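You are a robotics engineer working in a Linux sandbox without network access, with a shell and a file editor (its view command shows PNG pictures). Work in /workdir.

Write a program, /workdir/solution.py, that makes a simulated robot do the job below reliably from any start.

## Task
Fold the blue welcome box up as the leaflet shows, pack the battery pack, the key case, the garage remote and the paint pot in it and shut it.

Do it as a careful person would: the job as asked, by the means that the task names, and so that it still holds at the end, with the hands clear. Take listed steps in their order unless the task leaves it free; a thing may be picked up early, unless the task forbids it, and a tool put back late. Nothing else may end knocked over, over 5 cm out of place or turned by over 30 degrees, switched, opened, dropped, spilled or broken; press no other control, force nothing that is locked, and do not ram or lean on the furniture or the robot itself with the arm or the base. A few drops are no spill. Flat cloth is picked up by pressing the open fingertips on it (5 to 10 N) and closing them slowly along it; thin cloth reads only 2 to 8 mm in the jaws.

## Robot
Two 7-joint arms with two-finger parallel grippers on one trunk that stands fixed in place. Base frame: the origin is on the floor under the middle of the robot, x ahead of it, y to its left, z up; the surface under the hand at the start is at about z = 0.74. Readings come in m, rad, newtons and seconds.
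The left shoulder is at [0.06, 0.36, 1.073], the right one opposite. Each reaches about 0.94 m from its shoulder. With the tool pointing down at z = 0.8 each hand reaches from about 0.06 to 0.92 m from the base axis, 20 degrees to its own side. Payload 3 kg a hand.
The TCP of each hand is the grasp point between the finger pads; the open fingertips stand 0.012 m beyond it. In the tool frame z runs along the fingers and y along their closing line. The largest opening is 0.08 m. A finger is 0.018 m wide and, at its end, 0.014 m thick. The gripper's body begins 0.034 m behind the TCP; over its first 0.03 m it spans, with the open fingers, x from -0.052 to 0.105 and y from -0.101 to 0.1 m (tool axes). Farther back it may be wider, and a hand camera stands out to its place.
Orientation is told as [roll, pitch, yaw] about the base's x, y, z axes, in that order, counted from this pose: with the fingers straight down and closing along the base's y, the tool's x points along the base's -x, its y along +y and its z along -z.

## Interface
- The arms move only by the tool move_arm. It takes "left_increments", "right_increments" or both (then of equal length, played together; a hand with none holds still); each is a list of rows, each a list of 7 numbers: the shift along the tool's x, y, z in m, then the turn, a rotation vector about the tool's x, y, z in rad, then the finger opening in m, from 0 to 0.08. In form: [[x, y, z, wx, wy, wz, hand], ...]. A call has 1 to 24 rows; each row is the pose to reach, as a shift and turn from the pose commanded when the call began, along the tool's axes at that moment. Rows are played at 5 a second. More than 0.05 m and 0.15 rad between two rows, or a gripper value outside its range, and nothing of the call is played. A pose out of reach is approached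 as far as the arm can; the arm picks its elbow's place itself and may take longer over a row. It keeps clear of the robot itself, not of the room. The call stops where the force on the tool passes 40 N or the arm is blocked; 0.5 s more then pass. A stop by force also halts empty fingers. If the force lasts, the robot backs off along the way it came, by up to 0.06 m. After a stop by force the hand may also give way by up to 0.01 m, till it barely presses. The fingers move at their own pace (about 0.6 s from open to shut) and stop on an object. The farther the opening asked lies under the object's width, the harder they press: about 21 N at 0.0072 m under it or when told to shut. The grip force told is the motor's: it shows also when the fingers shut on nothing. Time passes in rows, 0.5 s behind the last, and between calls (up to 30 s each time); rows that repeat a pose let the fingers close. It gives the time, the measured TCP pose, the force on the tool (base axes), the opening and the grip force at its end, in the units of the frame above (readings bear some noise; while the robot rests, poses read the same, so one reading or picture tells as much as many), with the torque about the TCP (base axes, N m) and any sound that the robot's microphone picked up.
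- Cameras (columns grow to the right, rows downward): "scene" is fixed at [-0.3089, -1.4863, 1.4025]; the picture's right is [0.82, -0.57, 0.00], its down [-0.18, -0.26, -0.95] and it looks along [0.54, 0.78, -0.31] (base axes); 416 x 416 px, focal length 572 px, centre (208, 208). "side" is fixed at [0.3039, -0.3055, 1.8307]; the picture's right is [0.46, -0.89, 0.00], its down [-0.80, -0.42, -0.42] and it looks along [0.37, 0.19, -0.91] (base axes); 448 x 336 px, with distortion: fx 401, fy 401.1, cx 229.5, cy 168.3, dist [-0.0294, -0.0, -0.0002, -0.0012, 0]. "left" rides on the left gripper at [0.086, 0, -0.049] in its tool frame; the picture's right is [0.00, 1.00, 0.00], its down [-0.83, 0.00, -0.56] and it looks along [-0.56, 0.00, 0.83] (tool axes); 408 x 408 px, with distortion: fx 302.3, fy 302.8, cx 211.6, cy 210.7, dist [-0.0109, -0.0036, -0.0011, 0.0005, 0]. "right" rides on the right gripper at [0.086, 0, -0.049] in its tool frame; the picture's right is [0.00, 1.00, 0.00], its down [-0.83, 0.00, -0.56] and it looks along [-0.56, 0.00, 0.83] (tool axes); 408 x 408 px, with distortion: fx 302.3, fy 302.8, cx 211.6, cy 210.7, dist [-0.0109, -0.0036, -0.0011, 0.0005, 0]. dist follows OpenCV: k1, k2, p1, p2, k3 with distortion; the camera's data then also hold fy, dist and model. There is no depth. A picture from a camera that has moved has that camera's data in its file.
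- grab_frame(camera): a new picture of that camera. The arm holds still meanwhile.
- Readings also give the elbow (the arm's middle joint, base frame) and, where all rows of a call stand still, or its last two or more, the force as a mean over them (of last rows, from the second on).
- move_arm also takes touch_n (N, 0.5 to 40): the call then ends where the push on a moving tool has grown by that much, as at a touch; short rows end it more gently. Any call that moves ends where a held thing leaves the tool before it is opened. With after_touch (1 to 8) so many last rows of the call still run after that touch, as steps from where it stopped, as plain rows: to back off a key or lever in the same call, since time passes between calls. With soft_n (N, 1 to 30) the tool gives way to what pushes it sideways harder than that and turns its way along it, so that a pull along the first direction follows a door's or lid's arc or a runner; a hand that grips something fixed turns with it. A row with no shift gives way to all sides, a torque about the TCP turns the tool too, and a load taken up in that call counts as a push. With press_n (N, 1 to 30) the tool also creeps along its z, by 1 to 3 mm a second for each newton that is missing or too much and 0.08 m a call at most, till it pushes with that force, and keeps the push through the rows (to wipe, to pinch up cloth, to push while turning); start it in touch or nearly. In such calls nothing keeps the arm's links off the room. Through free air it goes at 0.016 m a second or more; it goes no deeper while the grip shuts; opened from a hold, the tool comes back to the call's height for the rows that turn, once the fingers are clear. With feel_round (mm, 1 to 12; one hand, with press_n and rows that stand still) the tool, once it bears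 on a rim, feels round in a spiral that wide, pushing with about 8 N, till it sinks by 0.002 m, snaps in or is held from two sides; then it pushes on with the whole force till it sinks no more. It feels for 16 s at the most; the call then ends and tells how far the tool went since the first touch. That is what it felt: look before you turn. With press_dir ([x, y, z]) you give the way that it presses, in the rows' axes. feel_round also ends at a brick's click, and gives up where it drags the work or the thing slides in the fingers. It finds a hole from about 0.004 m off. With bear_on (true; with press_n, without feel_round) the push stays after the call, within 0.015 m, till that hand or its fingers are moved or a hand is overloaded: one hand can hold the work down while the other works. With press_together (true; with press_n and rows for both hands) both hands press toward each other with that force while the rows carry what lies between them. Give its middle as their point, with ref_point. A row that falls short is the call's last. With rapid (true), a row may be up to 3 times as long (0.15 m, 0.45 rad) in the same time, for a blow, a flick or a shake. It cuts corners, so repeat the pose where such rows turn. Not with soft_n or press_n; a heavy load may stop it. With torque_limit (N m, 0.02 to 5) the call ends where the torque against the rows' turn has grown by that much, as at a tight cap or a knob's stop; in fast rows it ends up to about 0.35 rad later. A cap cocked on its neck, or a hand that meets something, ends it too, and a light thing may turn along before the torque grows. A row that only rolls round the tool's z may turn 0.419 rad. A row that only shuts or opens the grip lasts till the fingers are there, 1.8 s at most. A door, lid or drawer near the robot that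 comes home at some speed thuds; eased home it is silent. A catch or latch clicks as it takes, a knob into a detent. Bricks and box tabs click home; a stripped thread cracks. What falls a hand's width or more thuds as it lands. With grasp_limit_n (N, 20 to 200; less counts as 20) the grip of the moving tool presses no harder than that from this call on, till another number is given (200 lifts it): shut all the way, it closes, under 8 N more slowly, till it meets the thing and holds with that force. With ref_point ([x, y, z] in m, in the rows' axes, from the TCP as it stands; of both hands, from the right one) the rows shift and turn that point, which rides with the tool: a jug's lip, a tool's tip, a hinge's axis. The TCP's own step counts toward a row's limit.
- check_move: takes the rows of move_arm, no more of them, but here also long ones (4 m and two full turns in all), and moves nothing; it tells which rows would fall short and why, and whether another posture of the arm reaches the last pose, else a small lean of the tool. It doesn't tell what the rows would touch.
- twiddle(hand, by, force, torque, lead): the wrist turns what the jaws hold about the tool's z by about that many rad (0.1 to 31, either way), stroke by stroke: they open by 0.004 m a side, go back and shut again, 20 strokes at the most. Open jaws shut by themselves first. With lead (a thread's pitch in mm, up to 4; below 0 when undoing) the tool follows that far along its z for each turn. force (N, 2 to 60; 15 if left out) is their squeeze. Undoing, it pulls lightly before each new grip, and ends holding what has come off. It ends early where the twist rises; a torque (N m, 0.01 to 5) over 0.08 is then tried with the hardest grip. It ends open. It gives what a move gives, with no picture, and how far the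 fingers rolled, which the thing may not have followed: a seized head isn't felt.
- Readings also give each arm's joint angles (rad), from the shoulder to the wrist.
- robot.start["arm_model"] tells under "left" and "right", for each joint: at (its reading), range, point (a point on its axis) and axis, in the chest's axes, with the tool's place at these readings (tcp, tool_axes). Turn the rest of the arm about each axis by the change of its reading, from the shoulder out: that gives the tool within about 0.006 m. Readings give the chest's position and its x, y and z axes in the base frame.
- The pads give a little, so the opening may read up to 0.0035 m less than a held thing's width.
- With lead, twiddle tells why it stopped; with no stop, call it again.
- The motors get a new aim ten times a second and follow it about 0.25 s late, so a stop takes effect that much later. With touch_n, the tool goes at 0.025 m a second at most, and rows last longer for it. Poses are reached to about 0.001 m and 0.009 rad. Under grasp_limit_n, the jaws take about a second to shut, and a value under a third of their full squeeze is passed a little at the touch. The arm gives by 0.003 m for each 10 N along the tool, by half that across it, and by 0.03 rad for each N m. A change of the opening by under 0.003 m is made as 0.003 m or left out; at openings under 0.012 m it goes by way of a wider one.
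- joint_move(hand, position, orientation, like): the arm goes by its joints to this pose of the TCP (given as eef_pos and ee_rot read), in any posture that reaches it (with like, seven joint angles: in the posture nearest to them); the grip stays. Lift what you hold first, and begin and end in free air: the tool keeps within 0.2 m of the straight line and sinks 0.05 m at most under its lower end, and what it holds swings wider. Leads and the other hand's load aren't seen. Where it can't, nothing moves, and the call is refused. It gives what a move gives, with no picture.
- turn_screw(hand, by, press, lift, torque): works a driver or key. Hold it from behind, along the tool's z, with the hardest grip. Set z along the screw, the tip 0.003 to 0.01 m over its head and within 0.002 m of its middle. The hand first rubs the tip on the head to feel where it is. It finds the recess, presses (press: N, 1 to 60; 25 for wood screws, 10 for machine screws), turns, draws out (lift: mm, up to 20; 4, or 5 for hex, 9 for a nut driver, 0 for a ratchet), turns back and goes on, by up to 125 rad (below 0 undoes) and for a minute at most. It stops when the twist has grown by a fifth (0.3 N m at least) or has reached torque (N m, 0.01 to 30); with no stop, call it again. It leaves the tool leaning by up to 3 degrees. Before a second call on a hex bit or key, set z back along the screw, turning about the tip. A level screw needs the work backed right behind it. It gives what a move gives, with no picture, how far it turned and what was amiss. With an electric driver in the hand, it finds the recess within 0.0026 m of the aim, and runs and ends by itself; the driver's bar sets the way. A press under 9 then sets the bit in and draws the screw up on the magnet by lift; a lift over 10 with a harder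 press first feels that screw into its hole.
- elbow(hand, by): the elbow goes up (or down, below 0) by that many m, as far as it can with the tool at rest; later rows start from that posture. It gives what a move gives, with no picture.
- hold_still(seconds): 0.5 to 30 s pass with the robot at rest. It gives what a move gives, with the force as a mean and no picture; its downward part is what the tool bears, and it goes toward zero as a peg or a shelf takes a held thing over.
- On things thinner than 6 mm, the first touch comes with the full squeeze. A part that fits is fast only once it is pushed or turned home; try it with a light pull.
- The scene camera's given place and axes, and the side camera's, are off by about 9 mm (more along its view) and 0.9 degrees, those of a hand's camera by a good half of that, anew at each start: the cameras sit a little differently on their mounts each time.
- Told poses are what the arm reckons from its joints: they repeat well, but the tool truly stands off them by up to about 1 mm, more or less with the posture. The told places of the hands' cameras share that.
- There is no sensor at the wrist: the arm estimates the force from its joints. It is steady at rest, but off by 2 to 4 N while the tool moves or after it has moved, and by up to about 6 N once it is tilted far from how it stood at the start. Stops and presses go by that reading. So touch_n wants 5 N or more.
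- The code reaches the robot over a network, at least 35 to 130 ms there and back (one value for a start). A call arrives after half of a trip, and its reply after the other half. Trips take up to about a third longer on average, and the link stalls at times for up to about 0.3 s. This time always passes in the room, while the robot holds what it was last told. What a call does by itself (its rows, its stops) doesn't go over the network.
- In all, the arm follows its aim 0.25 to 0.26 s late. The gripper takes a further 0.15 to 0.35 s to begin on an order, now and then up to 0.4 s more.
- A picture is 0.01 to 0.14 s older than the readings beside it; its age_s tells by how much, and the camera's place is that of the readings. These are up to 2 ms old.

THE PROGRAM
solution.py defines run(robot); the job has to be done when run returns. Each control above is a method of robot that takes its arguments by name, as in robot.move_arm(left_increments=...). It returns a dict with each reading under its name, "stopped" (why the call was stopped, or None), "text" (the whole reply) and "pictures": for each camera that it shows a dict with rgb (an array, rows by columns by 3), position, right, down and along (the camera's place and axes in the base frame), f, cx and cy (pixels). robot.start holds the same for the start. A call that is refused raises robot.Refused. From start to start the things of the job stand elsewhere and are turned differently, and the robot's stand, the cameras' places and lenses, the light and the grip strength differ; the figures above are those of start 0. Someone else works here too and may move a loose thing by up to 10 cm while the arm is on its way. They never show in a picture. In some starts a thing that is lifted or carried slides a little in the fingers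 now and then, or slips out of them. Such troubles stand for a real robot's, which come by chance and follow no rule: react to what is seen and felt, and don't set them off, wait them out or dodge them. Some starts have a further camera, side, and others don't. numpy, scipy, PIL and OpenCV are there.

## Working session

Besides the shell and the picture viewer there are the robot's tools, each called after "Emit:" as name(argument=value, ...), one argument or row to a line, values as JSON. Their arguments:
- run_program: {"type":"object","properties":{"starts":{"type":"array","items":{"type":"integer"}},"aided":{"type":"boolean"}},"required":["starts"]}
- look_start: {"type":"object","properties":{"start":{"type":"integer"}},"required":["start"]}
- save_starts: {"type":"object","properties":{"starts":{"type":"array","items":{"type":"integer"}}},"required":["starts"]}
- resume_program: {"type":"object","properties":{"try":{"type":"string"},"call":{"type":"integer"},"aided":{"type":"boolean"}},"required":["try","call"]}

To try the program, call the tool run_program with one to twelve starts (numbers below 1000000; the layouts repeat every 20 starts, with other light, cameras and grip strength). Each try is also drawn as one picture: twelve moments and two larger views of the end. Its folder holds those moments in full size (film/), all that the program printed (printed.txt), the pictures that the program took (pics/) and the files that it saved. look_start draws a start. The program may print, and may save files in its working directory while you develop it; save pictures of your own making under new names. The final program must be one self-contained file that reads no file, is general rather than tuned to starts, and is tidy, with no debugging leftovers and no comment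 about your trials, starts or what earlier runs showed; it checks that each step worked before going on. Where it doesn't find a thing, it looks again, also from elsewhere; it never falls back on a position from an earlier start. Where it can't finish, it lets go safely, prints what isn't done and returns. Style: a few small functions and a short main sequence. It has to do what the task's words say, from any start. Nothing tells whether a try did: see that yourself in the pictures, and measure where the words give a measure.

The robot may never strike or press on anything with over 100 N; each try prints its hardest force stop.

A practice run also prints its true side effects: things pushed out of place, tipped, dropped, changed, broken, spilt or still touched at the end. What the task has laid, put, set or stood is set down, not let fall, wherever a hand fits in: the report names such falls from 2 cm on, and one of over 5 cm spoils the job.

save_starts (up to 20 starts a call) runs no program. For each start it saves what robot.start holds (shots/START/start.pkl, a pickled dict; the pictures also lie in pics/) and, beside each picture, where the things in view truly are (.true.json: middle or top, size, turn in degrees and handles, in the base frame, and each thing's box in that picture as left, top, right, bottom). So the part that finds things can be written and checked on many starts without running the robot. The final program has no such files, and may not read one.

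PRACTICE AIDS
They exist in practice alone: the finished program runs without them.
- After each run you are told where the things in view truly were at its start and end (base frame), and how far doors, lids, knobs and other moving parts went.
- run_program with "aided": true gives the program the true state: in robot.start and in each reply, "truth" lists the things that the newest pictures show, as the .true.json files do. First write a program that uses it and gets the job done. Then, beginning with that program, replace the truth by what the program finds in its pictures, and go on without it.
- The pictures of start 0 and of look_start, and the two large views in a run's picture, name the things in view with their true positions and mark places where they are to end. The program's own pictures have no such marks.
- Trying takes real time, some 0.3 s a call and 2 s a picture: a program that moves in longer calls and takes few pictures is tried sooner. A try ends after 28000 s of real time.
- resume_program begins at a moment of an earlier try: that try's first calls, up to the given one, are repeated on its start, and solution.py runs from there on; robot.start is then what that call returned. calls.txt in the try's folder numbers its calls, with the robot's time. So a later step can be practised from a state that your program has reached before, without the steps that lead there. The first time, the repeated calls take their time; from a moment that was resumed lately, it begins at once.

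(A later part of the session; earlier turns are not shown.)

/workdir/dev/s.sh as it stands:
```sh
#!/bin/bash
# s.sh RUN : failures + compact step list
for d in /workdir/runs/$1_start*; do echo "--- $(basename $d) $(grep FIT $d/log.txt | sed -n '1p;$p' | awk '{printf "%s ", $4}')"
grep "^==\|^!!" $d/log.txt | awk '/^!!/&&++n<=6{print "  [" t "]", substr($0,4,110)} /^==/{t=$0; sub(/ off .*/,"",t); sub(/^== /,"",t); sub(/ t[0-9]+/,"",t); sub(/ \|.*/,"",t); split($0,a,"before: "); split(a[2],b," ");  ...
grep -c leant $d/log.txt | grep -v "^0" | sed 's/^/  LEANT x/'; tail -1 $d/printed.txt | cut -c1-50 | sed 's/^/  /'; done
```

Emit:
run_program(
  starts=[37,34,35,36,38,39],
  aided=true,
)

```text
start 37: the program ran to its end; ended at 819 s after 524 calls; force stops 0; side effects: none; picture: runs/062_start37/film.png
truly, at the start (base frame, m): blue welcome box middle [0.543, -0.107, 0.741], turned -8.0 degrees; battery pack middle [0.574, 0.475, 0.748], turned -162.0 degrees; blue welcome box inside top [0.543, -0.105, 0.743], turned -8.0 degrees; key case middle [0.752, -0.246, 0.749], turned -51.0 degrees; garage remote middle [0.527, -0.409, 0.748], turned 61.0 degrees; paint pot middle [0.612, 0.356, 0.75], turned -145.0 degrees; blue welcome box inner wall middle [0.519, -0.28, 0.741], turned to 0.0 degrees (shut 90.0, open 0.0); blue welcome box wall top middle [0.523, -0.253, 0.741], turned to -0.0 degrees (shut 90.0, open 0.0); blue welcome box lid flap middle [0.59, 0.237, 0.741], turned to 0.0 degrees (shut 90.0, open 0.0); blue welcome box front wall middle [0.526, -0.226, 0.741], turned to -0.0 degrees (shut 90.0, open 0.0); blue welcome box left front ear middle [0.412, -0.212, 0.741], turned to -0.0 degrees (shut 90.0, open 0.0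); blue welcome box lid middle [0.575, 0.127, 0.741], turned to 0.0 degrees (shut 90.0, open 0.0); blue welcome box right lid wing middle [0.68, 0.116, 0.741], turned to 0.0 degrees (shut 90.0, open 0.0); blue welcome box right front ear middle [0.641, -0.244, 0.741], turned to -0.0 degrees (shut 90.0, open 0.0); blue welcome box left lid wing middle [0.47, 0.145, 0.741], turned to 0.0 degrees (shut 90.0, open 0.0); leaflet middle [0.829, 0.037, 0.873], turned -102.0 degrees
truly, at the end (base frame, m): blue welcome box middle [0.502, -0.043, 0.741], turned -3.0 degrees; battery pack middle [0.474, 0.003, 0.751], turned -93.0 degrees; blue welcome box inside top [0.502, -0.041, 0.743], turned -3.0 degrees; key case middle [0.536, -0.083, 0.752], turned 87.0 degrees; garage remote middle [0.545, 0.0, 0.751], turned -3.0 degrees; paint pot middle [0.465, -0.077, 0.753], turned -149.0 degrees; blue welcome box wall top middle [0.496, -0.136, 0.79], turned to 88.0 degrees (shut 90.0, open 0.0); blue welcome box front wall middle [0.496, -0.139, 0.766], turned to 89.4 degrees (shut 90.0, open 0.0); blue welcome box inner wall middle [0.496, -0.132, 0.766], turned to 91.2 degrees (shut 90.0, open 0.0); blue welcome box lid flap middle [0.497, -0.128, 0.767], turned to 86.3 degrees (shut 90.0, open 0.0); blue welcome box right front ear middle [0.559, -0.14, 0.766], turned to 89.6 degrees (shut 90.0, open 0.0); blue welcome box left front ear middle [0.434, -0.132, 0.766], turned to 89.6 degrees (shut 90.0, open 0.0); blue welcome box lid middle [0.502, -0.036, 0.788], turned to 93.4 degrees (shut 90.0, open 0.0); blue welcome box right lid wing middle [0.588, -0.044, 0.769], turned to 90.5 degrees (shut 90.0, open 0.0); blue welcome box left lid wing middle [0.415, -0.034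, 0.769], turned to 90.6 degrees (shut 90.0, open 0.0); blue welcome box right side middle [0.593, -0.048, 0.766], turned to 89.3 degrees (shut 90.0, open 0.0)
truly, parts that move: blue welcome box inner wall turns from 90 (shut) to 0 (open) degrees: 0 at the start, -1.5 to 110.5 on the way, 91.2 at the end; blue welcome box wall top turns from 90 (shut) to 0 (open) degrees: -0 at the start, -0 to 88.2 on the way, 88 at the end; blue welcome box lid flap turns from 90 (shut) to 0 (open) degrees: 0 at the start, 0 to 112.2 on the way, 86.3 at the end; blue welcome box front wall turns from 90 (shut) to 0 (open) degrees: -0 at the start, -0.1 to 90.7 on the way, 89.4 at the end; blue welcome box left front ear turns from 90 (shut) to 0 (open) degrees: -0 at the start, -0 to 168.7 on the way, 89.6 at the end; blue welcome box lid turns from 90 (shut) to 0 (open) degrees: 0 at the start, -2.3 to 93.4 on the way, 93.4 at the end; blue welcome box right lid wing turns from 90 (shut) to 0 (open) degrees: 0 at the start, 0 to 171.4 on the way, 90.5 at the end; blue welcome box right front ear turns from 90 (shut) to 0 (open) degrees: -0 at the start, -0 to 168.8 on the way, 89.6 at the end
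Could not pack the garage remote: the garage remote is not between the fingers.
The box is folded, packed and shut.

start 34: the program ran to its end; ended at 709 s after 455 calls; force stops 1, the hardest at 40 N; side effects: none; picture: runs/062_start34/film.png
truly, at the start (base frame, m): blue welcome box middle [0.491, -0.1, 0.741], turned 2.0 degrees; battery pack middle [0.709, 0.257, 0.748], turned 154.0 degrees; blue welcome box inside top [0.491, -0.099, 0.743], turned 2.0 degrees; key case middle [0.654, -0.414, 0.749], turned 28.0 degrees; garage remote middle [0.377, -0.301, 0.748], turned -127.0 degrees; paint pot middle [0.543, 0.389, 0.75], turned 87.0 degrees; blue welcome box lid middle [0.482, 0.136, 0.741], turned to 0.0 degrees (shut 90.0, open 0.0); blue welcome box right lid wing middle [0.588, 0.143, 0.741], turned to 0.0 degrees (shut 90.0, open 0.0); blue welcome box back wall middle [0.486, 0.02, 0.741], turned to -0.0 degrees (shut 90.0, open 0.0); blue welcome box lid flap middle [0.478, 0.247, 0.741], turned to 0.0 degrees (shut 90.0, open 0.0); blue welcome box right back ear middle [0.602, 0.024, 0.741], turned to 0.0 degrees (shut 90.0, open 0.0); blue welcome box left lid wing middle [0.376, 0.135, 0.741], turned to 0.0 degrees (shut 90.0, open 0.0); blue welcome box inner wall middle [0.497, -0.275, 0.741], turned to 0.0 degrees (shut 90.0, open 0.0); blue welcome box wall top middle [0.496, -0.248, 0.741], turned to -0.0 degrees (shut 90.0, open 0.0); blue welcome box left back ear middle [0.371, 0.016, 0.741], turned to 0.0 degrees (shut 90.0, open 0.0); blue welcome box front wall middle [0.495, -0.221, 0.741], turned to -0.0 degrees (shut 90.0, open 0.0)
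truly, at the end (base frame, m): blue welcome box middle [0.458, -0.047, 0.741], turned 7.0 degrees; blue welcome box inside top [0.458, -0.045, 0.743], turned 7.0 degrees; garage remote middle [0.492, 0.001, 0.751], turned -174.0 degrees; blue welcome box wall top middle [0.469, -0.14, 0.79], turned to 88.2 degrees (shut 90.0, open 0.0); blue welcome box front wall middle [0.469, -0.143, 0.766], turned to 89.4 degrees (shut 90.0, open 0.0); blue welcome box inner wall middle [0.468, -0.136, 0.766], turned to 90.9 degrees (shut 90.0, open 0.0); blue welcome box lid flap middle [0.468, -0.131, 0.767], turned to 86.3 degrees (shut 90.0, open 0.0); blue welcome box right front ear middle [0.531, -0.132, 0.766], turned to 89.6 degrees (shut 90.0, open 0.0); blue welcome box left front ear middle [0.407, -0.147, 0.766], turned to 89.6 degrees (shut 90.0, open 0.0); blue welcome box lid middle [0.457, -0.04, 0.788], turned to 93.4 degrees (shut 90.0, open 0.0); blue welcome box right lid wing middle [0.543, -0.032, 0.769], turned to 90.8 degrees (shut 90.0, open 0.0); blue welcome box left lid wing middle [0.371, -0.053, 0.769], turned to 90.4 degrees (shut 90.0, open 0.0); blue welcome box right side middle [0.549, -0.036, 0.766], turned to 89.3 degrees (shut 90.0, open 0.0); blue welcome box left side middle [0.367, -0.058, 0.766], turned to 89.3 degrees (shut 90.0, open 0.0); blue welcome box back wall middle [0.446, 0.05, 0.766], turned to 87.4 degrees (shut 90.0, open 0.0); blue welcome box right back ear middle [0.511, 0.054, 0.766], turned to 89.5 degrees (shut 90.0, open 0.0)
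truly, parts that move: blue welcome box lid turns from 90 (shut) to 0 (open) degrees: 0 at the start, -2.4 to 93.4 on the way, 93.4 at the end; blue welcome box right lid wing turns from 90 (shut) to 0 (open) degrees: 0 at the start, 0 to 172 on the way, 90.8 at the end; blue welcome box back wall turns from 90 (shut) to 0 (open) degrees: -0 at the start, -0.3 to 90.5 on the way, 87.4 at the end; blue welcome box lid flap turns from 90 (shut) to 0 (open) degrees: 0 at the start, 0 to 109.9 on the way, 86.3 at the end; blue welcome box right back ear turns from 90 (shut) to 0 (open) degrees: 0 at the start, -0.1 to 168.8 on the way, 89.5 at the end; blue welcome box left lid wing turns from 90 (shut) to 0 (open) degrees: 0 at the start, 0 to 171.2 on the way, 90.4 at the end; blue welcome box inner wall turns from 90 (shut) to 0 (open) degrees: 0 at the start, 0 to 110.8 on the way, 90.9 at the end; blue welcome box wall top turns from 90 (shut) to 0 (open) degrees: -0 at the start, -0 to 88.7 on the way, 88.2 at the end
The box is folded, packed and shut.

start 35: the program ran to its end; ended at 855 s after 538 calls; force stops 0; side effects: none; picture: runs/062_start35/film.png
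truly, at the start (base frame, m): blue welcome box middle [0.567, 0.081, 0.741], turned 33.0 degrees; battery pack middle [0.546, 0.432, 0.748], turned 129.0 degrees; blue welcome box inside top [0.566, 0.083, 0.743], turned 33.0 degrees; key case middle [0.587, -0.189, 0.749], turned -102.0 degrees; garage remote middle [0.454, -0.142, 0.748], turned -111.0 degrees; paint pot middle [0.598, 0.589, 0.75], turned -53.0 degrees; blue welcome box lid middle [0.437, 0.279, 0.741], turned to -0.0 degrees (shut 90.0, open 0.0); blue welcome box right lid wing middle [0.524, 0.339, 0.741], turned to 0.0 degrees (shut 90.0, open 0.0); blue welcome box lid flap middle [0.376, 0.371, 0.741], turned to 0.0 degrees (shut 90.0, open 0.0); blue welcome box left lid wing middle [0.347, 0.223, 0.741], turned to 0.0 degrees (shut 90.0, open 0.0); blue welcome box back wall middle [0.5, 0.182, 0.741], turned to -0.0 degrees (shut 90.0, open 0.0); blue welcome box right back ear middle [0.597, 0.245, 0.741], turned to 0.0 degrees (shut 90.0, open 0.0); blue welcome box left side middle [0.47, 0.018, 0.741], turned to 0.0 degrees (shut 90.0, open 0.0); blue welcome box left back ear middle [0.404, 0.118, 0.741], turned to 0.0 degrees (shut 90.0, open 0.0); blue welcome box left front ear middle [0.537, -0.085, 0.741], turned to -0.0 degrees (shut 90.0, open 0.0); blue welcome box right side middle [0.663, 0.145, 0.741], turned to 0.0 degrees (shut 90.0, open 0.0)
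truly, at the end (base frame, m): blue welcome box middle [0.53, 0.101, 0.741], turned -1.0 degrees; battery pack middle [0.5, 0.144, 0.751], turned 89.0 degrees; blue welcome box inside top [0.53, 0.102, 0.743], turned -1.0 degrees; key case middle [0.564, 0.063, 0.752], turned -92.0 degrees; garage remote middle [0.571, 0.143, 0.751], turned 178.0 degrees; paint pot middle [0.494, 0.066, 0.753], turned -54.0 degrees; blue welcome box wall top middle [0.529, 0.007, 0.79], turned to 87.6 degrees (shut 90.0, open 0.0); blue welcome box front wall middle [0.529, 0.004, 0.766], turned to 89.4 degrees (shut 90.0, open 0.0); blue welcome box inner wall middle [0.529, 0.011, 0.766], turned to 91.6 degrees (shut 90.0, open 0.0); blue welcome box lid flap middle [0.529, 0.015, 0.767], turned to 86.3 degrees (shut 90.0, open 0.0); blue welcome box left front ear middle [0.466, 0.008, 0.766], turned to 89.6 degrees (shut 90.0, open 0.0); blue welcome box right front ear middle [0.591, 0.006, 0.766], turned to 89.6 degrees (shut 90.0, open 0.0); blue welcome box lid middle [0.53, 0.108, 0.788], turned to 93.4 degrees (shut 90.0, open 0.0); blue welcome box left lid wing middle [0.444, 0.106, 0.769], turned to 90.8 degrees (shut 90.0, open 0.0); blue welcome box right lid wing middle [0.617, 0.103, 0.769], turned to 91.5 degrees (shut 90.0, open 0.0); blue welcome box left side middle [0.439, 0.102, 0.766], turned to 89.3 degrees (shut 90.0, open 0.0)
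truly, parts that move: blue welcome box lid turns from 90 (shut) to 0 (open) degrees: -0 at the start, -1.2 to 93.4 on the way, 93.4 at the end; blue welcome box right lid wing turns from 90 (shut) to 0 (open) degrees: 0 at the start, 0 to 172 on the way, 91.5 at the end; blue welcome box lid flap turns from 90 (shut) to 0 (open) degrees: 0 at the start, 0 to 109.6 on the way, 86.3 at the end; blue welcome box left lid wing turns from 90 (shut) to 0 (open) degrees: 0 at the start, -0.1 to 171.3 on the way, 90.8 at the end; blue welcome box back wall turns from 90 (shut) to 0 (open) degrees: -0 at the start, -0.2 to 90.5 on the way, 87.4 at the end; blue welcome box right back ear turns from 90 (shut) to 0 (open) degrees: 0 at the start, -0.1 to 169.5 on the way, 89.5 at the end; blue welcome box left side turns from 90 (shut) to 0 (open) degrees: 0 at the start, -0.3 to 92 on the way, 89.3 at the end; blue welcome box left back ear turns from 90 (shut) to 0 (open) degrees: 0 at the start, -0.1 to 168.6 on the way, 89.5 at the end
Could not make room: the garage remote is not between the fingers.
The box is folded, packed and shut.

start 36: the program ran to its end; ended at 801 s after 515 calls; force stops 0; side effects: none; picture: runs/062_start36/film.png
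truly, at the start (base frame, m): blue welcome box middle [0.654, 0.048, 0.741], turned -8.0 degrees; battery pack middle [0.644, 0.5, 0.748], turned 75.0 degrees; blue welcome box inside top [0.654, 0.05, 0.743], turned -8.0 degrees; key case middle [0.524, -0.255, 0.749], turned -152.0 degrees; garage remote middle [0.682, -0.321, 0.748], turned 52.0 degrees; paint pot middle [0.433, 0.373, 0.75], turned 161.0 degrees; blue welcome box inner wall middle [0.631, -0.125, 0.741], turned to 0.0 degrees (shut 90.0, open 0.0); blue welcome box wall top middle [0.634, -0.098, 0.741], turned to -0.0 degrees (shut 90.0, open 0.0); blue welcome box front wall middle [0.638, -0.071, 0.741], turned to -0.0 degrees (shut 90.0, open 0.0); blue welcome box left front ear middle [0.523, -0.058, 0.741], turned to -0.0 degrees (shut 90.0, open 0.0); blue welcome box right front ear middle [0.752, -0.088, 0.741], turned to -0.0 degrees (shut 90.0, open 0.0); blue welcome box left lid wing middle [0.581, 0.3, 0.741], turned to 0.0 degrees (shut 90.0, open 0.0); blue welcome box left side middle [0.539, 0.064, 0.741], turned to 0.0 degrees (shut 90.0, open 0.0); blue welcome box lid flap middle [0.7, 0.393, 0.741], turned to 0.0 degrees (shut 90.0, open 0.0); blue welcome box lid middle [0.685, 0.283, 0.741], turned to 0.0 degrees (shut 90.0, open 0.0); blue welcome box right side middle [0.769, 0.033, 0.741], turned to 0.0 degrees (shut 90.0, open 0.0)
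truly, at the end (base frame, m): blue welcome box middle [0.52, 0.033, 0.741], turned 0.0 degrees; battery pack middle [0.487, 0.077, 0.751], turned 90.0 degrees; blue welcome box inside top [0.52, 0.035, 0.743], turned 0.0 degrees; key case middle [0.554, -0.003, 0.752], turned -90.0 degrees; paint pot middle [0.483, -0.002, 0.753], turned 161.0 degrees; blue welcome box wall top middle [0.52, -0.06, 0.79], turned to 88.8 degrees (shut 90.0, open 0.0); blue welcome box front wall middle [0.521, -0.064, 0.766], turned to 89.4 degrees (shut 90.0, open 0.0); blue welcome box inner wall middle [0.52, -0.057, 0.766], turned to 90.3 degrees (shut 90.0, open 0.0); blue welcome box lid flap middle [0.52, -0.052, 0.768], turned to 86.4 degrees (shut 90.0, open 0.0); blue welcome box left front ear middle [0.458, -0.061, 0.766], turned to 89.6 degrees (shut 90.0, open 0.0); blue welcome box right front ear middle [0.583, -0.06, 0.766], turned to 89.6 degrees (shut 90.0, open 0.0); blue welcome box lid middle [0.52, 0.04, 0.788], turned to 93.2 degrees (shut 90.0, open 0.0); blue welcome box left lid wing middle [0.433, 0.037, 0.77], turned to 90.6 degrees (shut 90.0, open 0.0); blue welcome box right lid wing middle [0.607, 0.038, 0.77], turned to 90.6 degrees (shut 90.0, open 0.0); blue welcome box left side middle [0.428, 0.032, 0.766], turned to 89.3 degrees (shut 90.0, open 0.0); blue welcome box right side middle [0.612, 0.034, 0.766], turned to 89.3 degrees (shut 90.0, open 0.0)
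truly, parts that move: blue welcome box inner wall turns from 90 (shut) to 0 (open) degrees: 0 at the start, 0 to 110.1 on the way, 90.3 at the end; blue welcome box wall top turns from 90 (shut) to 0 (open) degrees: -0 at the start, -0 to 96.7 on the way, 88.8 at the end; blue welcome box front wall turns from 90 (shut) to 0 (open) degrees: -0 at the start, -0.1 to 90.3 on the way, 89.4 at the end; blue welcome box left front ear turns from 90 (shut) to 0 (open) degrees: -0 at the start, -0 to 169 on the way, 89.6 at the end; blue welcome box right front ear turns from 90 (shut) to 0 (open) degrees: -0 at the start, -0 to 168.2 on the way, 89.6 at the end; blue welcome box left lid wing turns from 90 (shut) to 0 (open) degrees: 0 at the start, 0 to 172 on the way, 90.6 at the end; blue welcome box left side turns from 90 (shut) to 0 (open) degrees: 0 at the start, -0.2 to 91.9 on the way, 89.3 at the end; blue welcome box lid flap turns from 90 (shut) to 0 (open) degrees: 0 at the start, 0 to 111.2 on the way, 86.4 at the end
Could not pack the battery pack: the battery pack is not between the fingers.
The box is folded, packed and shut.

start 38: the program ran to its end; ended at 775 s after 491 calls; force stops 0; side effects: none; picture: runs/062_start38/film.png
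truly, at the start (base frame, m): blue welcome box middle [0.564, -0.051, 0.741], turned 31.0 degrees; battery pack middle [0.589, 0.476, 0.748], turned -47.0 degrees; blue welcome box inside top [0.563, -0.05, 0.743], turned 31.0 degrees; key case middle [0.721, -0.334, 0.749], turned 112.0 degrees; garage remote middle [0.533, -0.327, 0.748], turned 29.0 degrees; paint pot middle [0.539, 0.326, 0.75], turned -153.0 degrees; blue welcome box right lid wing middle [0.533, 0.209, 0.741], turned to 0.0 degrees (shut 90.0, open 0.0); blue welcome box left front ear middle [0.527, -0.216, 0.741], turned to -0.0 degrees (shut 90.0, open 0.0); blue welcome box lid middle [0.444, 0.152, 0.741], turned to -0.0 degrees (shut 90.0, open 0.0); blue welcome box right back ear middle [0.602, 0.111, 0.741], turned to 0.0 degrees (shut 90.0, open 0.0); blue welcome box lid flap middle [0.387, 0.247, 0.741], turned to 0.0 degrees (shut 90.0, open 0.0); blue welcome box back wall middle [0.502, 0.052, 0.741], turned to -0.0 degrees (shut 90.0, open 0.0); blue welcome box left side middle [0.465, -0.11, 0.741], turned to 0.0 degrees (shut 90.0, open 0.0); blue welcome box wall top middle [0.64, -0.179, 0.741], turned to -0.0 degrees (shut 90.0, open 0.0); blue welcome box inner wall middle [0.653, -0.202, 0.741], turned to 0.0 degrees (shut 90.0, open 0.0); blue welcome box front wall middle [0.626, -0.155, 0.741], turned to -0.0 degrees (shut 90.0, open 0.0)
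truly, at the end (base frame, m): blue welcome box middle [0.528, -0.047, 0.741], turned 0.0 degrees; battery pack middle [0.497, -0.003, 0.751], turned -91.0 degrees; blue welcome box inside top [0.528, -0.045, 0.743], turned 0.0 degrees; key case middle [0.563, -0.084, 0.752], turned 90.0 degrees; garage remote middle [0.568, -0.005, 0.751], turned 0.0 degrees; paint pot middle [0.493, -0.084, 0.753], turned -153.0 degrees; blue welcome box wall top middle [0.528, -0.14, 0.79], turned to 86.8 degrees (shut 90.0, open 0.0); blue welcome box front wall middle [0.528, -0.144, 0.766], turned to 89.4 degrees (shut 90.0, open 0.0); blue welcome box inner wall middle [0.528, -0.137, 0.766], turned to 92.3 degrees (shut 90.0, open 0.0); blue welcome box lid flap middle [0.528, -0.132, 0.768], turned to 86.4 degrees (shut 90.0, open 0.0); blue welcome box right front ear middle [0.59, -0.14, 0.766], turned to 89.6 degrees (shut 90.0, open 0.0); blue welcome box left front ear middle [0.465, -0.14, 0.766], turned to 89.6 degrees (shut 90.0, open 0.0); blue welcome box lid middle [0.528, -0.04, 0.788], turned to 93.3 degrees (shut 90.0, open 0.0); blue welcome box right lid wing middle [0.615, -0.043, 0.77], turned to 91.0 degrees (shut 90.0, open 0.0); blue welcome box left lid wing middle [0.442, -0.042, 0.77], turned to 91.0 degrees (shut 90.0, open 0.0); blue welcome box right side middle [0.62, -0.047, 0.766], turned to 89.3 degrees (shut 90.0, open 0.0)
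truly, parts that move: blue welcome box right lid wing turns from 90 (shut) to 0 (open) degrees: 0 at the start, 0 to 172 on the way, 91 at the end; blue welcome box left front ear turns from 90 (shut) to 0 (open) degrees: -0 at the start, -0 to 169.1 on the way, 89.6 at the end; blue welcome box lid turns from 90 (shut) to 0 (open) degrees: -0 at the start, -2.4 to 93.3 on the way, 93.3 at the end; blue welcome box right back ear turns from 90 (shut) to 0 (open) degrees: 0 at the start, 0 to 168.9 on the way, 89.6 at the end; blue welcome box lid flap turns from 90 (shut) to 0 (open) degrees: 0 at the start, 0 to 109.5 on the way, 86.4 at the end; blue welcome box back wall turns from 90 (shut) to 0 (open) degrees: -0 at the start, -0.2 to 90.5 on the way, 87.4 at the end; blue welcome box left side turns from 90 (shut) to 0 (open) degrees: 0 at the start, 0 to 92 on the way, 89 at the end; blue welcome box wall top turns from 90 (shut) to 0 (open) degrees: -0 at the start, -0 to 88.4 on the way, 86.8 at the end
The box is folded, packed and shut.

start 39: the program ran to its end; ended at 779 s after 481 calls; force stops 0; side effects: none; picture: runs/062_start39/film.png
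truly, at the start (base frame, m): blue welcome box middle [0.491, 0.019, 0.741], turned -15.0 degrees; battery pack middle [0.43, 0.463, 0.748], turned 180.0 degrees; blue welcome box inside top [0.492, 0.021, 0.743], turned -15.0 degrees; key case middle [0.446, -0.291, 0.749], turned 157.0 degrees; garage remote middle [0.768, -0.311, 0.748], turned -168.0 degrees; paint pot middle [0.491, 0.548, 0.75], turned -8.0 degrees; blue welcome box lid flap middle [0.583, 0.354, 0.741], turned to 0.0 degrees (shut 90.0, open 0.0); blue welcome box right front ear middle [0.57, -0.13, 0.741], turned to -0.0 degrees (shut 90.0, open 0.0); blue welcome box front wall middle [0.459, -0.097, 0.741], turned to -0.0 degrees (shut 90.0, open 0.0); blue welcome box wall top middle [0.452, -0.124, 0.741], turned to -0.0 degrees (shut 90.0, open 0.0); blue welcome box lid middle [0.554, 0.247, 0.741], turned to 0.0 degrees (shut 90.0, open 0.0); blue welcome box inner wall middle [0.445, -0.15, 0.741], turned to 0.0 degrees (shut 90.0, open 0.0); blue welcome box left lid wing middle [0.453, 0.278, 0.741], turned to 0.0 degrees (shut 90.0, open 0.0); blue welcome box right side middle [0.603, -0.012, 0.741], turned to 0.0 degrees (shut 90.0, open 0.0); blue welcome box right lid wing middle [0.657, 0.222, 0.741], turned to 0.0 degrees (shut 90.0, open 0.0); blue welcome box left front ear middle [0.347, -0.068, 0.741], turned to -0.0 degrees (shut 90.0, open 0.0)
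truly, at the end (base frame, m): blue welcome box middle [0.519, 0.018, 0.741], turned -6.0 degrees; battery pack middle [0.492, 0.066, 0.751], turned 84.0 degrees; key case middle [0.548, -0.021, 0.752], turned 84.0 degrees; garage remote middle [0.564, 0.058, 0.751], turned 173.0 degrees; paint pot middle [0.479, -0.013, 0.753], turned -23.0 degrees; blue welcome box wall top middle [0.509, -0.075, 0.79], turned to 88.5 degrees (shut 90.0, open 0.0); blue welcome box front wall middle [0.508, -0.078, 0.766], turned to 89.4 degrees (shut 90.0, open 0.0); blue welcome box inner wall middle [0.509, -0.071, 0.766], turned to 90.6 degrees (shut 90.0, open 0.0); blue welcome box lid flap middle [0.51, -0.066, 0.767], turned to 86.3 degrees (shut 90.0, open 0.0); blue welcome box left front ear middle [0.447, -0.068, 0.766], turned to 89.6 degrees (shut 90.0, open 0.0); blue welcome box lid middle [0.519, 0.025, 0.788], turned to 93.3 degrees (shut 90.0, open 0.0); blue welcome box right lid wing middle [0.605, 0.013, 0.769], turned to 90.7 degrees (shut 90.0, open 0.0); blue welcome box left lid wing middle [0.433, 0.032, 0.769], turned to 90.6 degrees (shut 90.0, open 0.0); blue welcome box right side middle [0.61, 0.009, 0.766], turned to 89.3 degrees (shut 90.0, open 0.0); blue welcome box left side middle [0.427, 0.028, 0.766], turned to 89.3 degrees (shut 90.0, open 0.0); blue welcome box back wall middle [0.529, 0.115, 0.766], turned to 87.4 degrees (shut 90.0, open 0.0)
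truly, parts that move: blue welcome box lid flap turns from 90 (shut) to 0 (open) degrees: 0 at the start, 0 to 112.6 on the way, 86.3 at the end; blue welcome box right front ear turns from 90 (shut) to 0 (open) degrees: -0 at the start, -0 to 168.9 on the way, 89.6 at the end; blue welcome box front wall turns from 90 (shut) to 0 (open) degrees: -0 at the start, -0.2 to 90.7 on the way, 89.4 at the end; blue welcome box wall top turns from 90 (shut) to 0 (open) degrees: -0 at the start, -0 to 98 on the way, 88.5 at the end; blue welcome box lid turns from 90 (shut) to 0 (open) degrees: 0 at the start, -0.4 to 93.3 on the way, 93.3 at the end; blue welcome box inner wall turns from 90 (shut) to 0 (open) degrees: 0 at the start, -1.6 to 110 on the way, 90.6 at the end; blue welcome box left lid wing turns from 90 (shut) to 0 (open) degrees: 0 at the start, 0 to 171.3 on the way, 90.6 at the end; blue welcome box right side turns from 90 (shut) to 0 (open) degrees: 0 at the start, 0 to 92 on the way, 89.3 at the end
The box is folded, packed and shut.
```

```bash
cd /workdir && dev/s.sh 062; grep -H "at 4[0-9] N" runs/062*/log.txt | cut -c1-200
```

```text
--- 062_start34 491.1,-100.3,2.2 457.7,-47.1,6.8 
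  [#355 pack the key case] #372 stopped in row 22 (right hand): the force on the tool changed by as much as was asked -0.24,-0.29,0.38,2.
  [#394 pack the paint pot] #411 stopped in row 22 (left hand): the force on the tool changed by as much as was asked 0.72,0.62,0.14,2.09,
  END #455 gap 52#147 wall 535#434 j6 -0.15 -0.04
  The box is folded, packed and shut.
--- 062_start35 565.8,81.2,33.2 529.6,100.9,-1.2 
  [#17 make room] #68 the garage remote is not between the fingers -0.33,-0.30,0.48,2.71,0.21,0.71,-1.61 0.23,0.10,-0.27,2.77,0.
  [#419 pack the battery pack] #435 stopped in row 23 (left hand): the force on the tool changed by as much as was asked 0.18,0.50,0.21,2.38,
  END #538 gap 18#285 wall 683#518 j6 -0.01 0.04
  The box is folded, packed and shut.
--- 062_start36 654.1,50.0,-7.6 519.7,33.8,0.2 
  [#16 make room] #44 stopped in row 24 (left hand): the force on the tool changed by as much as was asked -0.28,0.35,-0.03,2.73
  [#362 pack the battery pack] #379 the battery pack is not between the fingers 0.43,0.34,0.14,2.36,-0.11,0.45,-0.92 -0.19,-0.29,0.34,2.71,0.
  END #515 gap 35#229 wall 618#494 j6 -0.02 0.07
  The box is folded, packed and shut.
--- 062_start37 543.3,-105.8,-7.9 501.9,-41.9,-3.2 
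  [#412 pack the garage remote] #429 the garage remote is not between the fingers 0.29,-0.28,-0.17,2.72,-0.07,0.70,-1.39 0.63,0.53,0.01,2.00,-
  END #524 gap 44#235 wall 540#503 j6 -0.02 0.02
  The box is folded, packed and shut.
--- 062_start38 564.3,-51.2,30.6 528.4,-46.5,-0.4 
  END #491 gap 54#166 wall 553#472 j6 0.01 0
  The box is folded, packed and shut.
--- 062_start39 491.7,19.7,-15.5 518.9,19.7,-6.2 
  END #481 gap 29#222 wall 615#435 j6 0.02 -0.04
  The box is folded, packed and shut.
runs/062_start34/log.txt:  #202 bear R[-3,-95,-4 d3.7,1.4,9.5 F-0,-1,26 g9] iw=99 wt=81 @462.2,-39.8,5.8 heard: click, click stopped in row 10 (right hand): the force on the tool passed its limit at 4
```

```bash
cd /workdir && ls && wc -l src/*.py && cat build.sh && awk 'length>120 {print FILENAME": "FNR": "length}' src/*.py
```

```text
__pycache__
build.sh
dev
pics
runs
shots
solution.py
src
start0
tmp
  189 src/a_motion.py
   85 src/b_box.py
  226 src/c_vision.py
  108 src/d_job.py
  250 src/e_place.py
  239 src/f_fold.py
   83 src/g_shut.py
   80 src/h_main.py
 1260 total
#!/bin/bash
# build.sh final | build.sh [stop-title] [state file]
cd /workdir; cat src/*.py > solution.py
[ "$1" = final ] && exit
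echo "STOP = '$1'" >> solution.py
if [ -n "$2" ]; then echo "RESUME = '$(cat $2)'" >> solution.py; else echo "RESUME = None" >> solution.py; fi
cat dev/wrap.py >> solution.py; [ -n "$3" ] && cat $3 >> solution.py; python -m py_compile solution.py
src/d_job.py: 39: 124
src/d_job.py: 89: 129
src/e_place.py: 49: 127
src/e_place.py: 142: 124
src/f_fold.py: 76: 126
src/f_fold.py: 95: 133
src/f_fold.py: 130: 130
src/g_shut.py: 37: 121
src/g_shut.py: 66: 125
```

```bash
cd /workdir && cat src/a_motion.py src/b_box.py
```

```text
"""Fold the blue welcome box, pack the four things in it and shut it.

Lengths are in mm and angles in degrees; heights count from the table top.
A hand's pose is (middle between its fingertips, tool axes, finger opening).
"""
import re
from collections import namedtuple
from contextlib import suppress
from copy import copy
from functools import partial
from itertools import product

import cv2
import numpy as np
from scipy.ndimage import map_coordinates
from scipy.optimize import least_squares
from scipy.spatial import ConvexHull
from scipy.spatial.transform import Rotation

X, Y, Z = np.eye(3)
DOWN = np.diag([-1.0, 1.0, -1.0])
TABLE = 740.0
TIP = 12.0  # from the TCP to the fingertips
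HALF_WIDTH = 8.8  # of a finger
THICKNESS = 14.0  # of a finger
SIDE = {"left": 1, "right": -1}
SHOULDER = np.array([60.0, 360.0])  # the left one


class Failure(Exception):
    """A step could not be done."""


def rot(axis, angle):
    return Rotation.from_rotvec(np.radians(angle) * np.asarray(axis, float)).as_matrix()


def vec(*values):
    return np.array(values, float)


def ramp(value, *knots):
    """Piecewise linear function through the given (value, result) pairs."""
    return np.interp(value, *zip(*knots))


# ---------------------------------------------------------------- motion


def from_shoulder(points):
    """How far places are from the nearer shoulder. An upright hand cannot come nearer than 300."""
    return np.linalg.norm(np.abs(points[..., :2]) - SHOULDER, axis=-1)


def leg(start, goal):
    """The shift and the turn from one pose to another."""
    return goal[0] - start[0], Rotation.from_matrix(start[1].T @ goal[1]).as_rotvec()


def twist(hand, axes):
    """How far a hand is turned about the vertical from the middle of its wrist's range."""
    x, y, _ = rot(Z, 50 * SIDE[hand]) @ axes @ -X
    return np.degrees(np.arctan2(y, x))


class Arms:
    """Turns absolute poses into the relative rows of move_arm."""

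    def __init__(self, robot):
        self.robot, self.reply = robot, robot.start
        self.aim, self.readings, self.clicks = {}, {}, 0
        for hand in SIDE:
            self.resync(hand, 80)

    def measured(self, hand):
        axes = Rotation.from_euler("xyz", self.reply[hand + "_ee_rot"]).as_matrix() @ DOWN
        return 1000 * np.array(self.reply[hand + "_eef_pos"]) - TABLE * Z + TIP * axes[:, 2], axes

    def gap(self, hand):
        return 1000 * self.reply[hand + "_finger_gap"]

    def give(self, hand):
        """How far something pushes the fingertips off their aim."""
        return self.measured(hand)[0] - self.aim[hand][0]

    def resync(self, hand, gap):
        self.aim[hand], self.readings[hand] = (*self.measured(hand), gap), 1

    def trim(self, hand):
        """Corrects the reckoned aim by a reading that was taken in free air."""
        (place, axes, gap), (true_place, true_axes) = self.aim[hand], self.measured(hand)
        self.readings[hand] += 1
        turn = Rotation.from_matrix(true_axes @ axes.T).as_rotvec() / self.readings[hand]
        place = place + (true_place - place) / min(self.readings[hand], 3)
        self.aim[hand] = place, Rotation.from_rotvec(turn).as_matrix() @ axes, gap

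    def row(self, hand, pose):
        (origin, frame, _), (place, axes, gap) = self.aim[hand], pose
        shift = frame.T @ (place - origin - TIP * (axes - frame)[:, 2]) / 1000
        return np.r_[shift, Rotation.from_matrix(frame.T @ axes).as_rotvec(), gap / 1000].tolist()

    def subdivide(self, paths, step):
        rows = {hand: [self.aim[hand]] for hand in paths}
        for goals in zip(*paths.values()):
            legs = [leg(rows[hand][-1], goal) for hand, goal in zip(paths, goals)]
            count = 1 + int(np.max(np.linalg.norm(legs, axis=-1) / (step, 0.14)))
            for poses, (shift, turn), (_, _, gap) in zip(rows.values(), legs, goals):
                place, axes, _ = poses[-1]
                for part in np.arange(1, count + 1) / count:
                    poses.append((place + part * shift, axes @ Rotation.from_rotvec(part * turn).as_matrix(), gap))
        return {hand: poses[1:] for hand, poses in rows.items()}

    def move(self, paths, step=40, **options):
        """Plays {hand: [poses]} together, at no more than step mm a row.

        It goes on where card slides out of the fingers, and once after the jolt of card that slips under them.
        """
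        rows, jolts = self.subdivide(paths, step), 0
        while any(rows.values()):
            call = {hand + "_increments": [self.row(hand, pose) for pose in rows[hand][:24]] for hand in rows}
            self.reply = self.robot.move_arm(**call, **options)
            self.clicks += self.reply["text"].count("click")
            stopped = self.reply["stopped"]
            if stopped:
                paths, jolt = self.remainder(rows, stopped), "passed its limit" in stopped
                jolts += jolt
                near = all(np.linalg.norm(paths[hand][0][0] - self.aim[hand][0]) < 20 for hand in SIDE)
                if not ("held thing left" in stopped or jolt and jolts == 1 and near):
                    raise Failure(stopped.split(";")[0])
                rows = self.subdivide(paths, min(step, 4) if jolt else step)
                continue
            for hand in rows:
                self.aim[hand], rows[hand] = rows[hand][:24][-1], rows[hand][24:]
            short = [hand for hand in rows if hand + " hand out of reach" in self.reply["text"]]
            for hand in short:
                self.resync(hand, self.aim[hand][2])
            if short:
                raise Failure(f"a pose is out of the {short[0]} hand's reach")

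    def remainder(self, rows, stopped):
        """What is left to play after a stop, which sets the aims of both hands to where they are."""
        count = max(map(len, rows.values()))
        done = min(int((re.findall(r"row (\d+)", stopped) or [24])[0]), count) - 1
        paths = {hand: rows.get(hand, count * [self.aim[hand]])[done:] for hand in SIDE}
        for hand in SIDE:
            self.resync(hand, self.aim[hand][2])
        return paths

    def lift(self, height=120, hands=SIDE):
        """Those hands that are lower stop pushing and go straight up."""
        paths = {}
        for hand in hands:
            (aim, *rest), place = self.aim[hand], self.measured(hand)[0]
            if aim[2] < height - 2:
                paths[hand] = [(place, *rest), (vec(*place[:2], height), *rest)]
        self.move(paths)
        for hand in paths:
            if abs(self.reply[hand + "_joint angles"][2]) > 1.2:
                self.settle(hand, 0.6)

    def grip(self, hand, gap):
        self.move({hand: [(*self.aim[hand][:2], gap)]})

    def settle(self, hand, spread):
        """Rows let the elbow drift. This sets it anew, by the third joint's angle in rad: above 0 is outward."""
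        joints = self.reply[hand + "_joint angles"]
        if abs(joints[2] - spread) > 0.2:
            like = [joints[0] + joints[2] - spread, joints[1] * np.cos(joints[2]), spread,
                    joints[3], 0, joints[5], joints[6] + joints[4] * np.cos(joints[5])]
            where = {"position": self.reply[hand + "_eef_pos"], "orientation": self.reply[hand + "_ee_rot"]}
            with suppress(self.robot.Refused):
                self.reply = self.robot.joint_move(hand=hand, like=vec(*like).tolist(), **where)
                self.resync(hand, self.aim[hand][2])

    def hover(self, poses):
        """Moves the hands through free air, in a bow where they would pass close to their shoulders."""
        for hand in poses:
            place, axes, gap = self.aim[hand]
            turn = twist(hand, poses[hand][1]) - twist(hand, axes)
            if abs(turn) > 150:  # the short way round might lead over the wrist's stop
                self.move({hand: [(place, rot(Z, turn / 2) @ axes, gap)]})
        rows = self.subdivide({hand: [pose] for hand, pose in poses.items()}, 36)
        for hand in rows:
            for place, _, _ in rows[hand][:-1]:
                way = place[:2] - SHOULDER * (1, SIDE[hand])
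                place[:2] += way * max(345 / np.linalg.norm(way) - 1, 0)
        self.move(rows)
        for hand in poses:
            self.trim(hand)


# ---------------------------------------------------------------- the box


def symmetric(*corners):
    return [*corners, *[(-x, y) for x, y in corners[::-1]]]


def cut_panels():
    """name: (parent, point on the crease, way from the crease outward, corners), on the flat blank."""
    panels = {
        "bottom": (None, (0, 0), Y, symmetric((93, -98), (93, 98))),
        "front wall": ("bottom", (0, -96.5), -Y, symmetric((93, -96.5), (93, -146))),
        "wall top": ("front wall", (0, -144.5), -Y, symmetric((88.5, -144.5), (88.5, -152.9))),
        "inner wall": ("wall top", (0, -151.4), -Y, symmetric((89, -151.4), (86.1, -198.3))),
        "back wall": ("bottom", (0, 96.5), Y, symmetric((93, 96.5), (93, 146))),
        "lid": ("back wall", (0, 144.6), Y, symmetric((88.5, 144.6), (88.5, 328.5))),
        "flap": ("lid", (0, 327.5), Y, symmetric((82.6, 327.5), (70.6, 367.8))),
    }
    for where, sign in SIGN.items():
        for name, parent, (x, y), way, corners in (
            ("tab", "inner wall", (50, -199), -Y, [(33, -198), (35, -201.3), (66, -201.3), (68, -198)]),
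            ("side", "bottom", (91.5, 0), sign * X, [(91.5, -94.6), (139.9, -94.6), (139.9, 94.6), (91.5, 94.6)]),
            ("front ear", where + " side", (112, -93.2), -Y,
             [(95, -93.2), (95, -153.6), (128, -153.6), (138, -133.7), (138, -93.2)]),
            ("back ear", where + " side", (132, 93.1), Y,
             [(95, 93.1), (138, 93.1), (138, 128.3), (128, 148.6), (95, 148.6)]),
            ("wing", "lid", (87, 296), sign * X,
             [(87, 149.4), (100, 154.7), (110, 165), (118, 177), (127.4, 195), (127.4, 305.6), (87, 322)]),
        ):
            panels[f"{where} {name}"] = parent, (sign * x, y), way, [(sign * a, b) for a, b in corners]
    return panels


def rim(corners, spacing):
    """Points along the edges of a polygon that lies on the table."""
    lines = zip(np.array(corners), np.roll(corners, 1, axis=0))
    flat = np.vstack([np.linspace(a, b, 1 + int(np.linalg.norm(b - a) / spacing), False) for a, b in lines])
    return np.c_[flat, np.full(len(flat), CARD / 2)]


CARD = 3.0
SIGN = {"near": -1, "far": 1}
PANELS = cut_panels()
EARS = [f"{where} {end} ear" for end in ("front", "back") for where in SIGN]
WALLS = ["near side", "far side", "front wall"]
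WINGS = [where + " wing" for where in SIGN]
CORNERS = {name: rim(panel[3], np.inf) for name, panel in PANELS.items()}
EDGES = {name: rim(panel[3], 5) for name, panel in PANELS.items()}


class Box:
    """Where the box lies and how far it is folded. Its x points away from the robot and its y to the lid."""

    def __init__(self):
        self.place = np.zeros(3)  # x, y, yaw
        self.lid_side = 1  # 1 with the lid to the robot's left, else -1
        self.angles = dict.fromkeys(PANELS, 0.0)
        self.locked = ()  # creases that can no longer move

    def axes(self):
        return rot(Z, self.place[2]) * [1, self.lid_side, 1]

    def to_base(self, points):
        return points @ self.axes().T + vec(*self.place[:2], 0)

    def from_base(self, points):
        return (points - vec(*self.place[:2], 0)) @ self.axes()

    def moved(self, place):
        other = copy(self)
        other.place = place
        return other

    def folded(self, points=CORNERS, eye=1000 * Z):
        """Where the given points of each panel now are in the base frame, on the face that the eye sees."""
        frames, result = {None: (self.axes(), vec(*self.place[:2], 0))}, []
        for name, (parent, crease, way, _) in PANELS.items():
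            (axes, origin), pivot = frames[parent], vec(*crease, CARD / 2)
            turned, hinge = axes @ rot((way[1], -way[0], 0), self.angles[name]), origin + axes @ pivot
            frames[name] = turned, hinge - turned @ pivot
            face = CARD / 2 * np.clip((eye - hinge) @ turned[:, 2] / 10, -1, 1)
            result.append(hinge + (points[name] - pivot + face * Z) @ turned.T)
        return result
```

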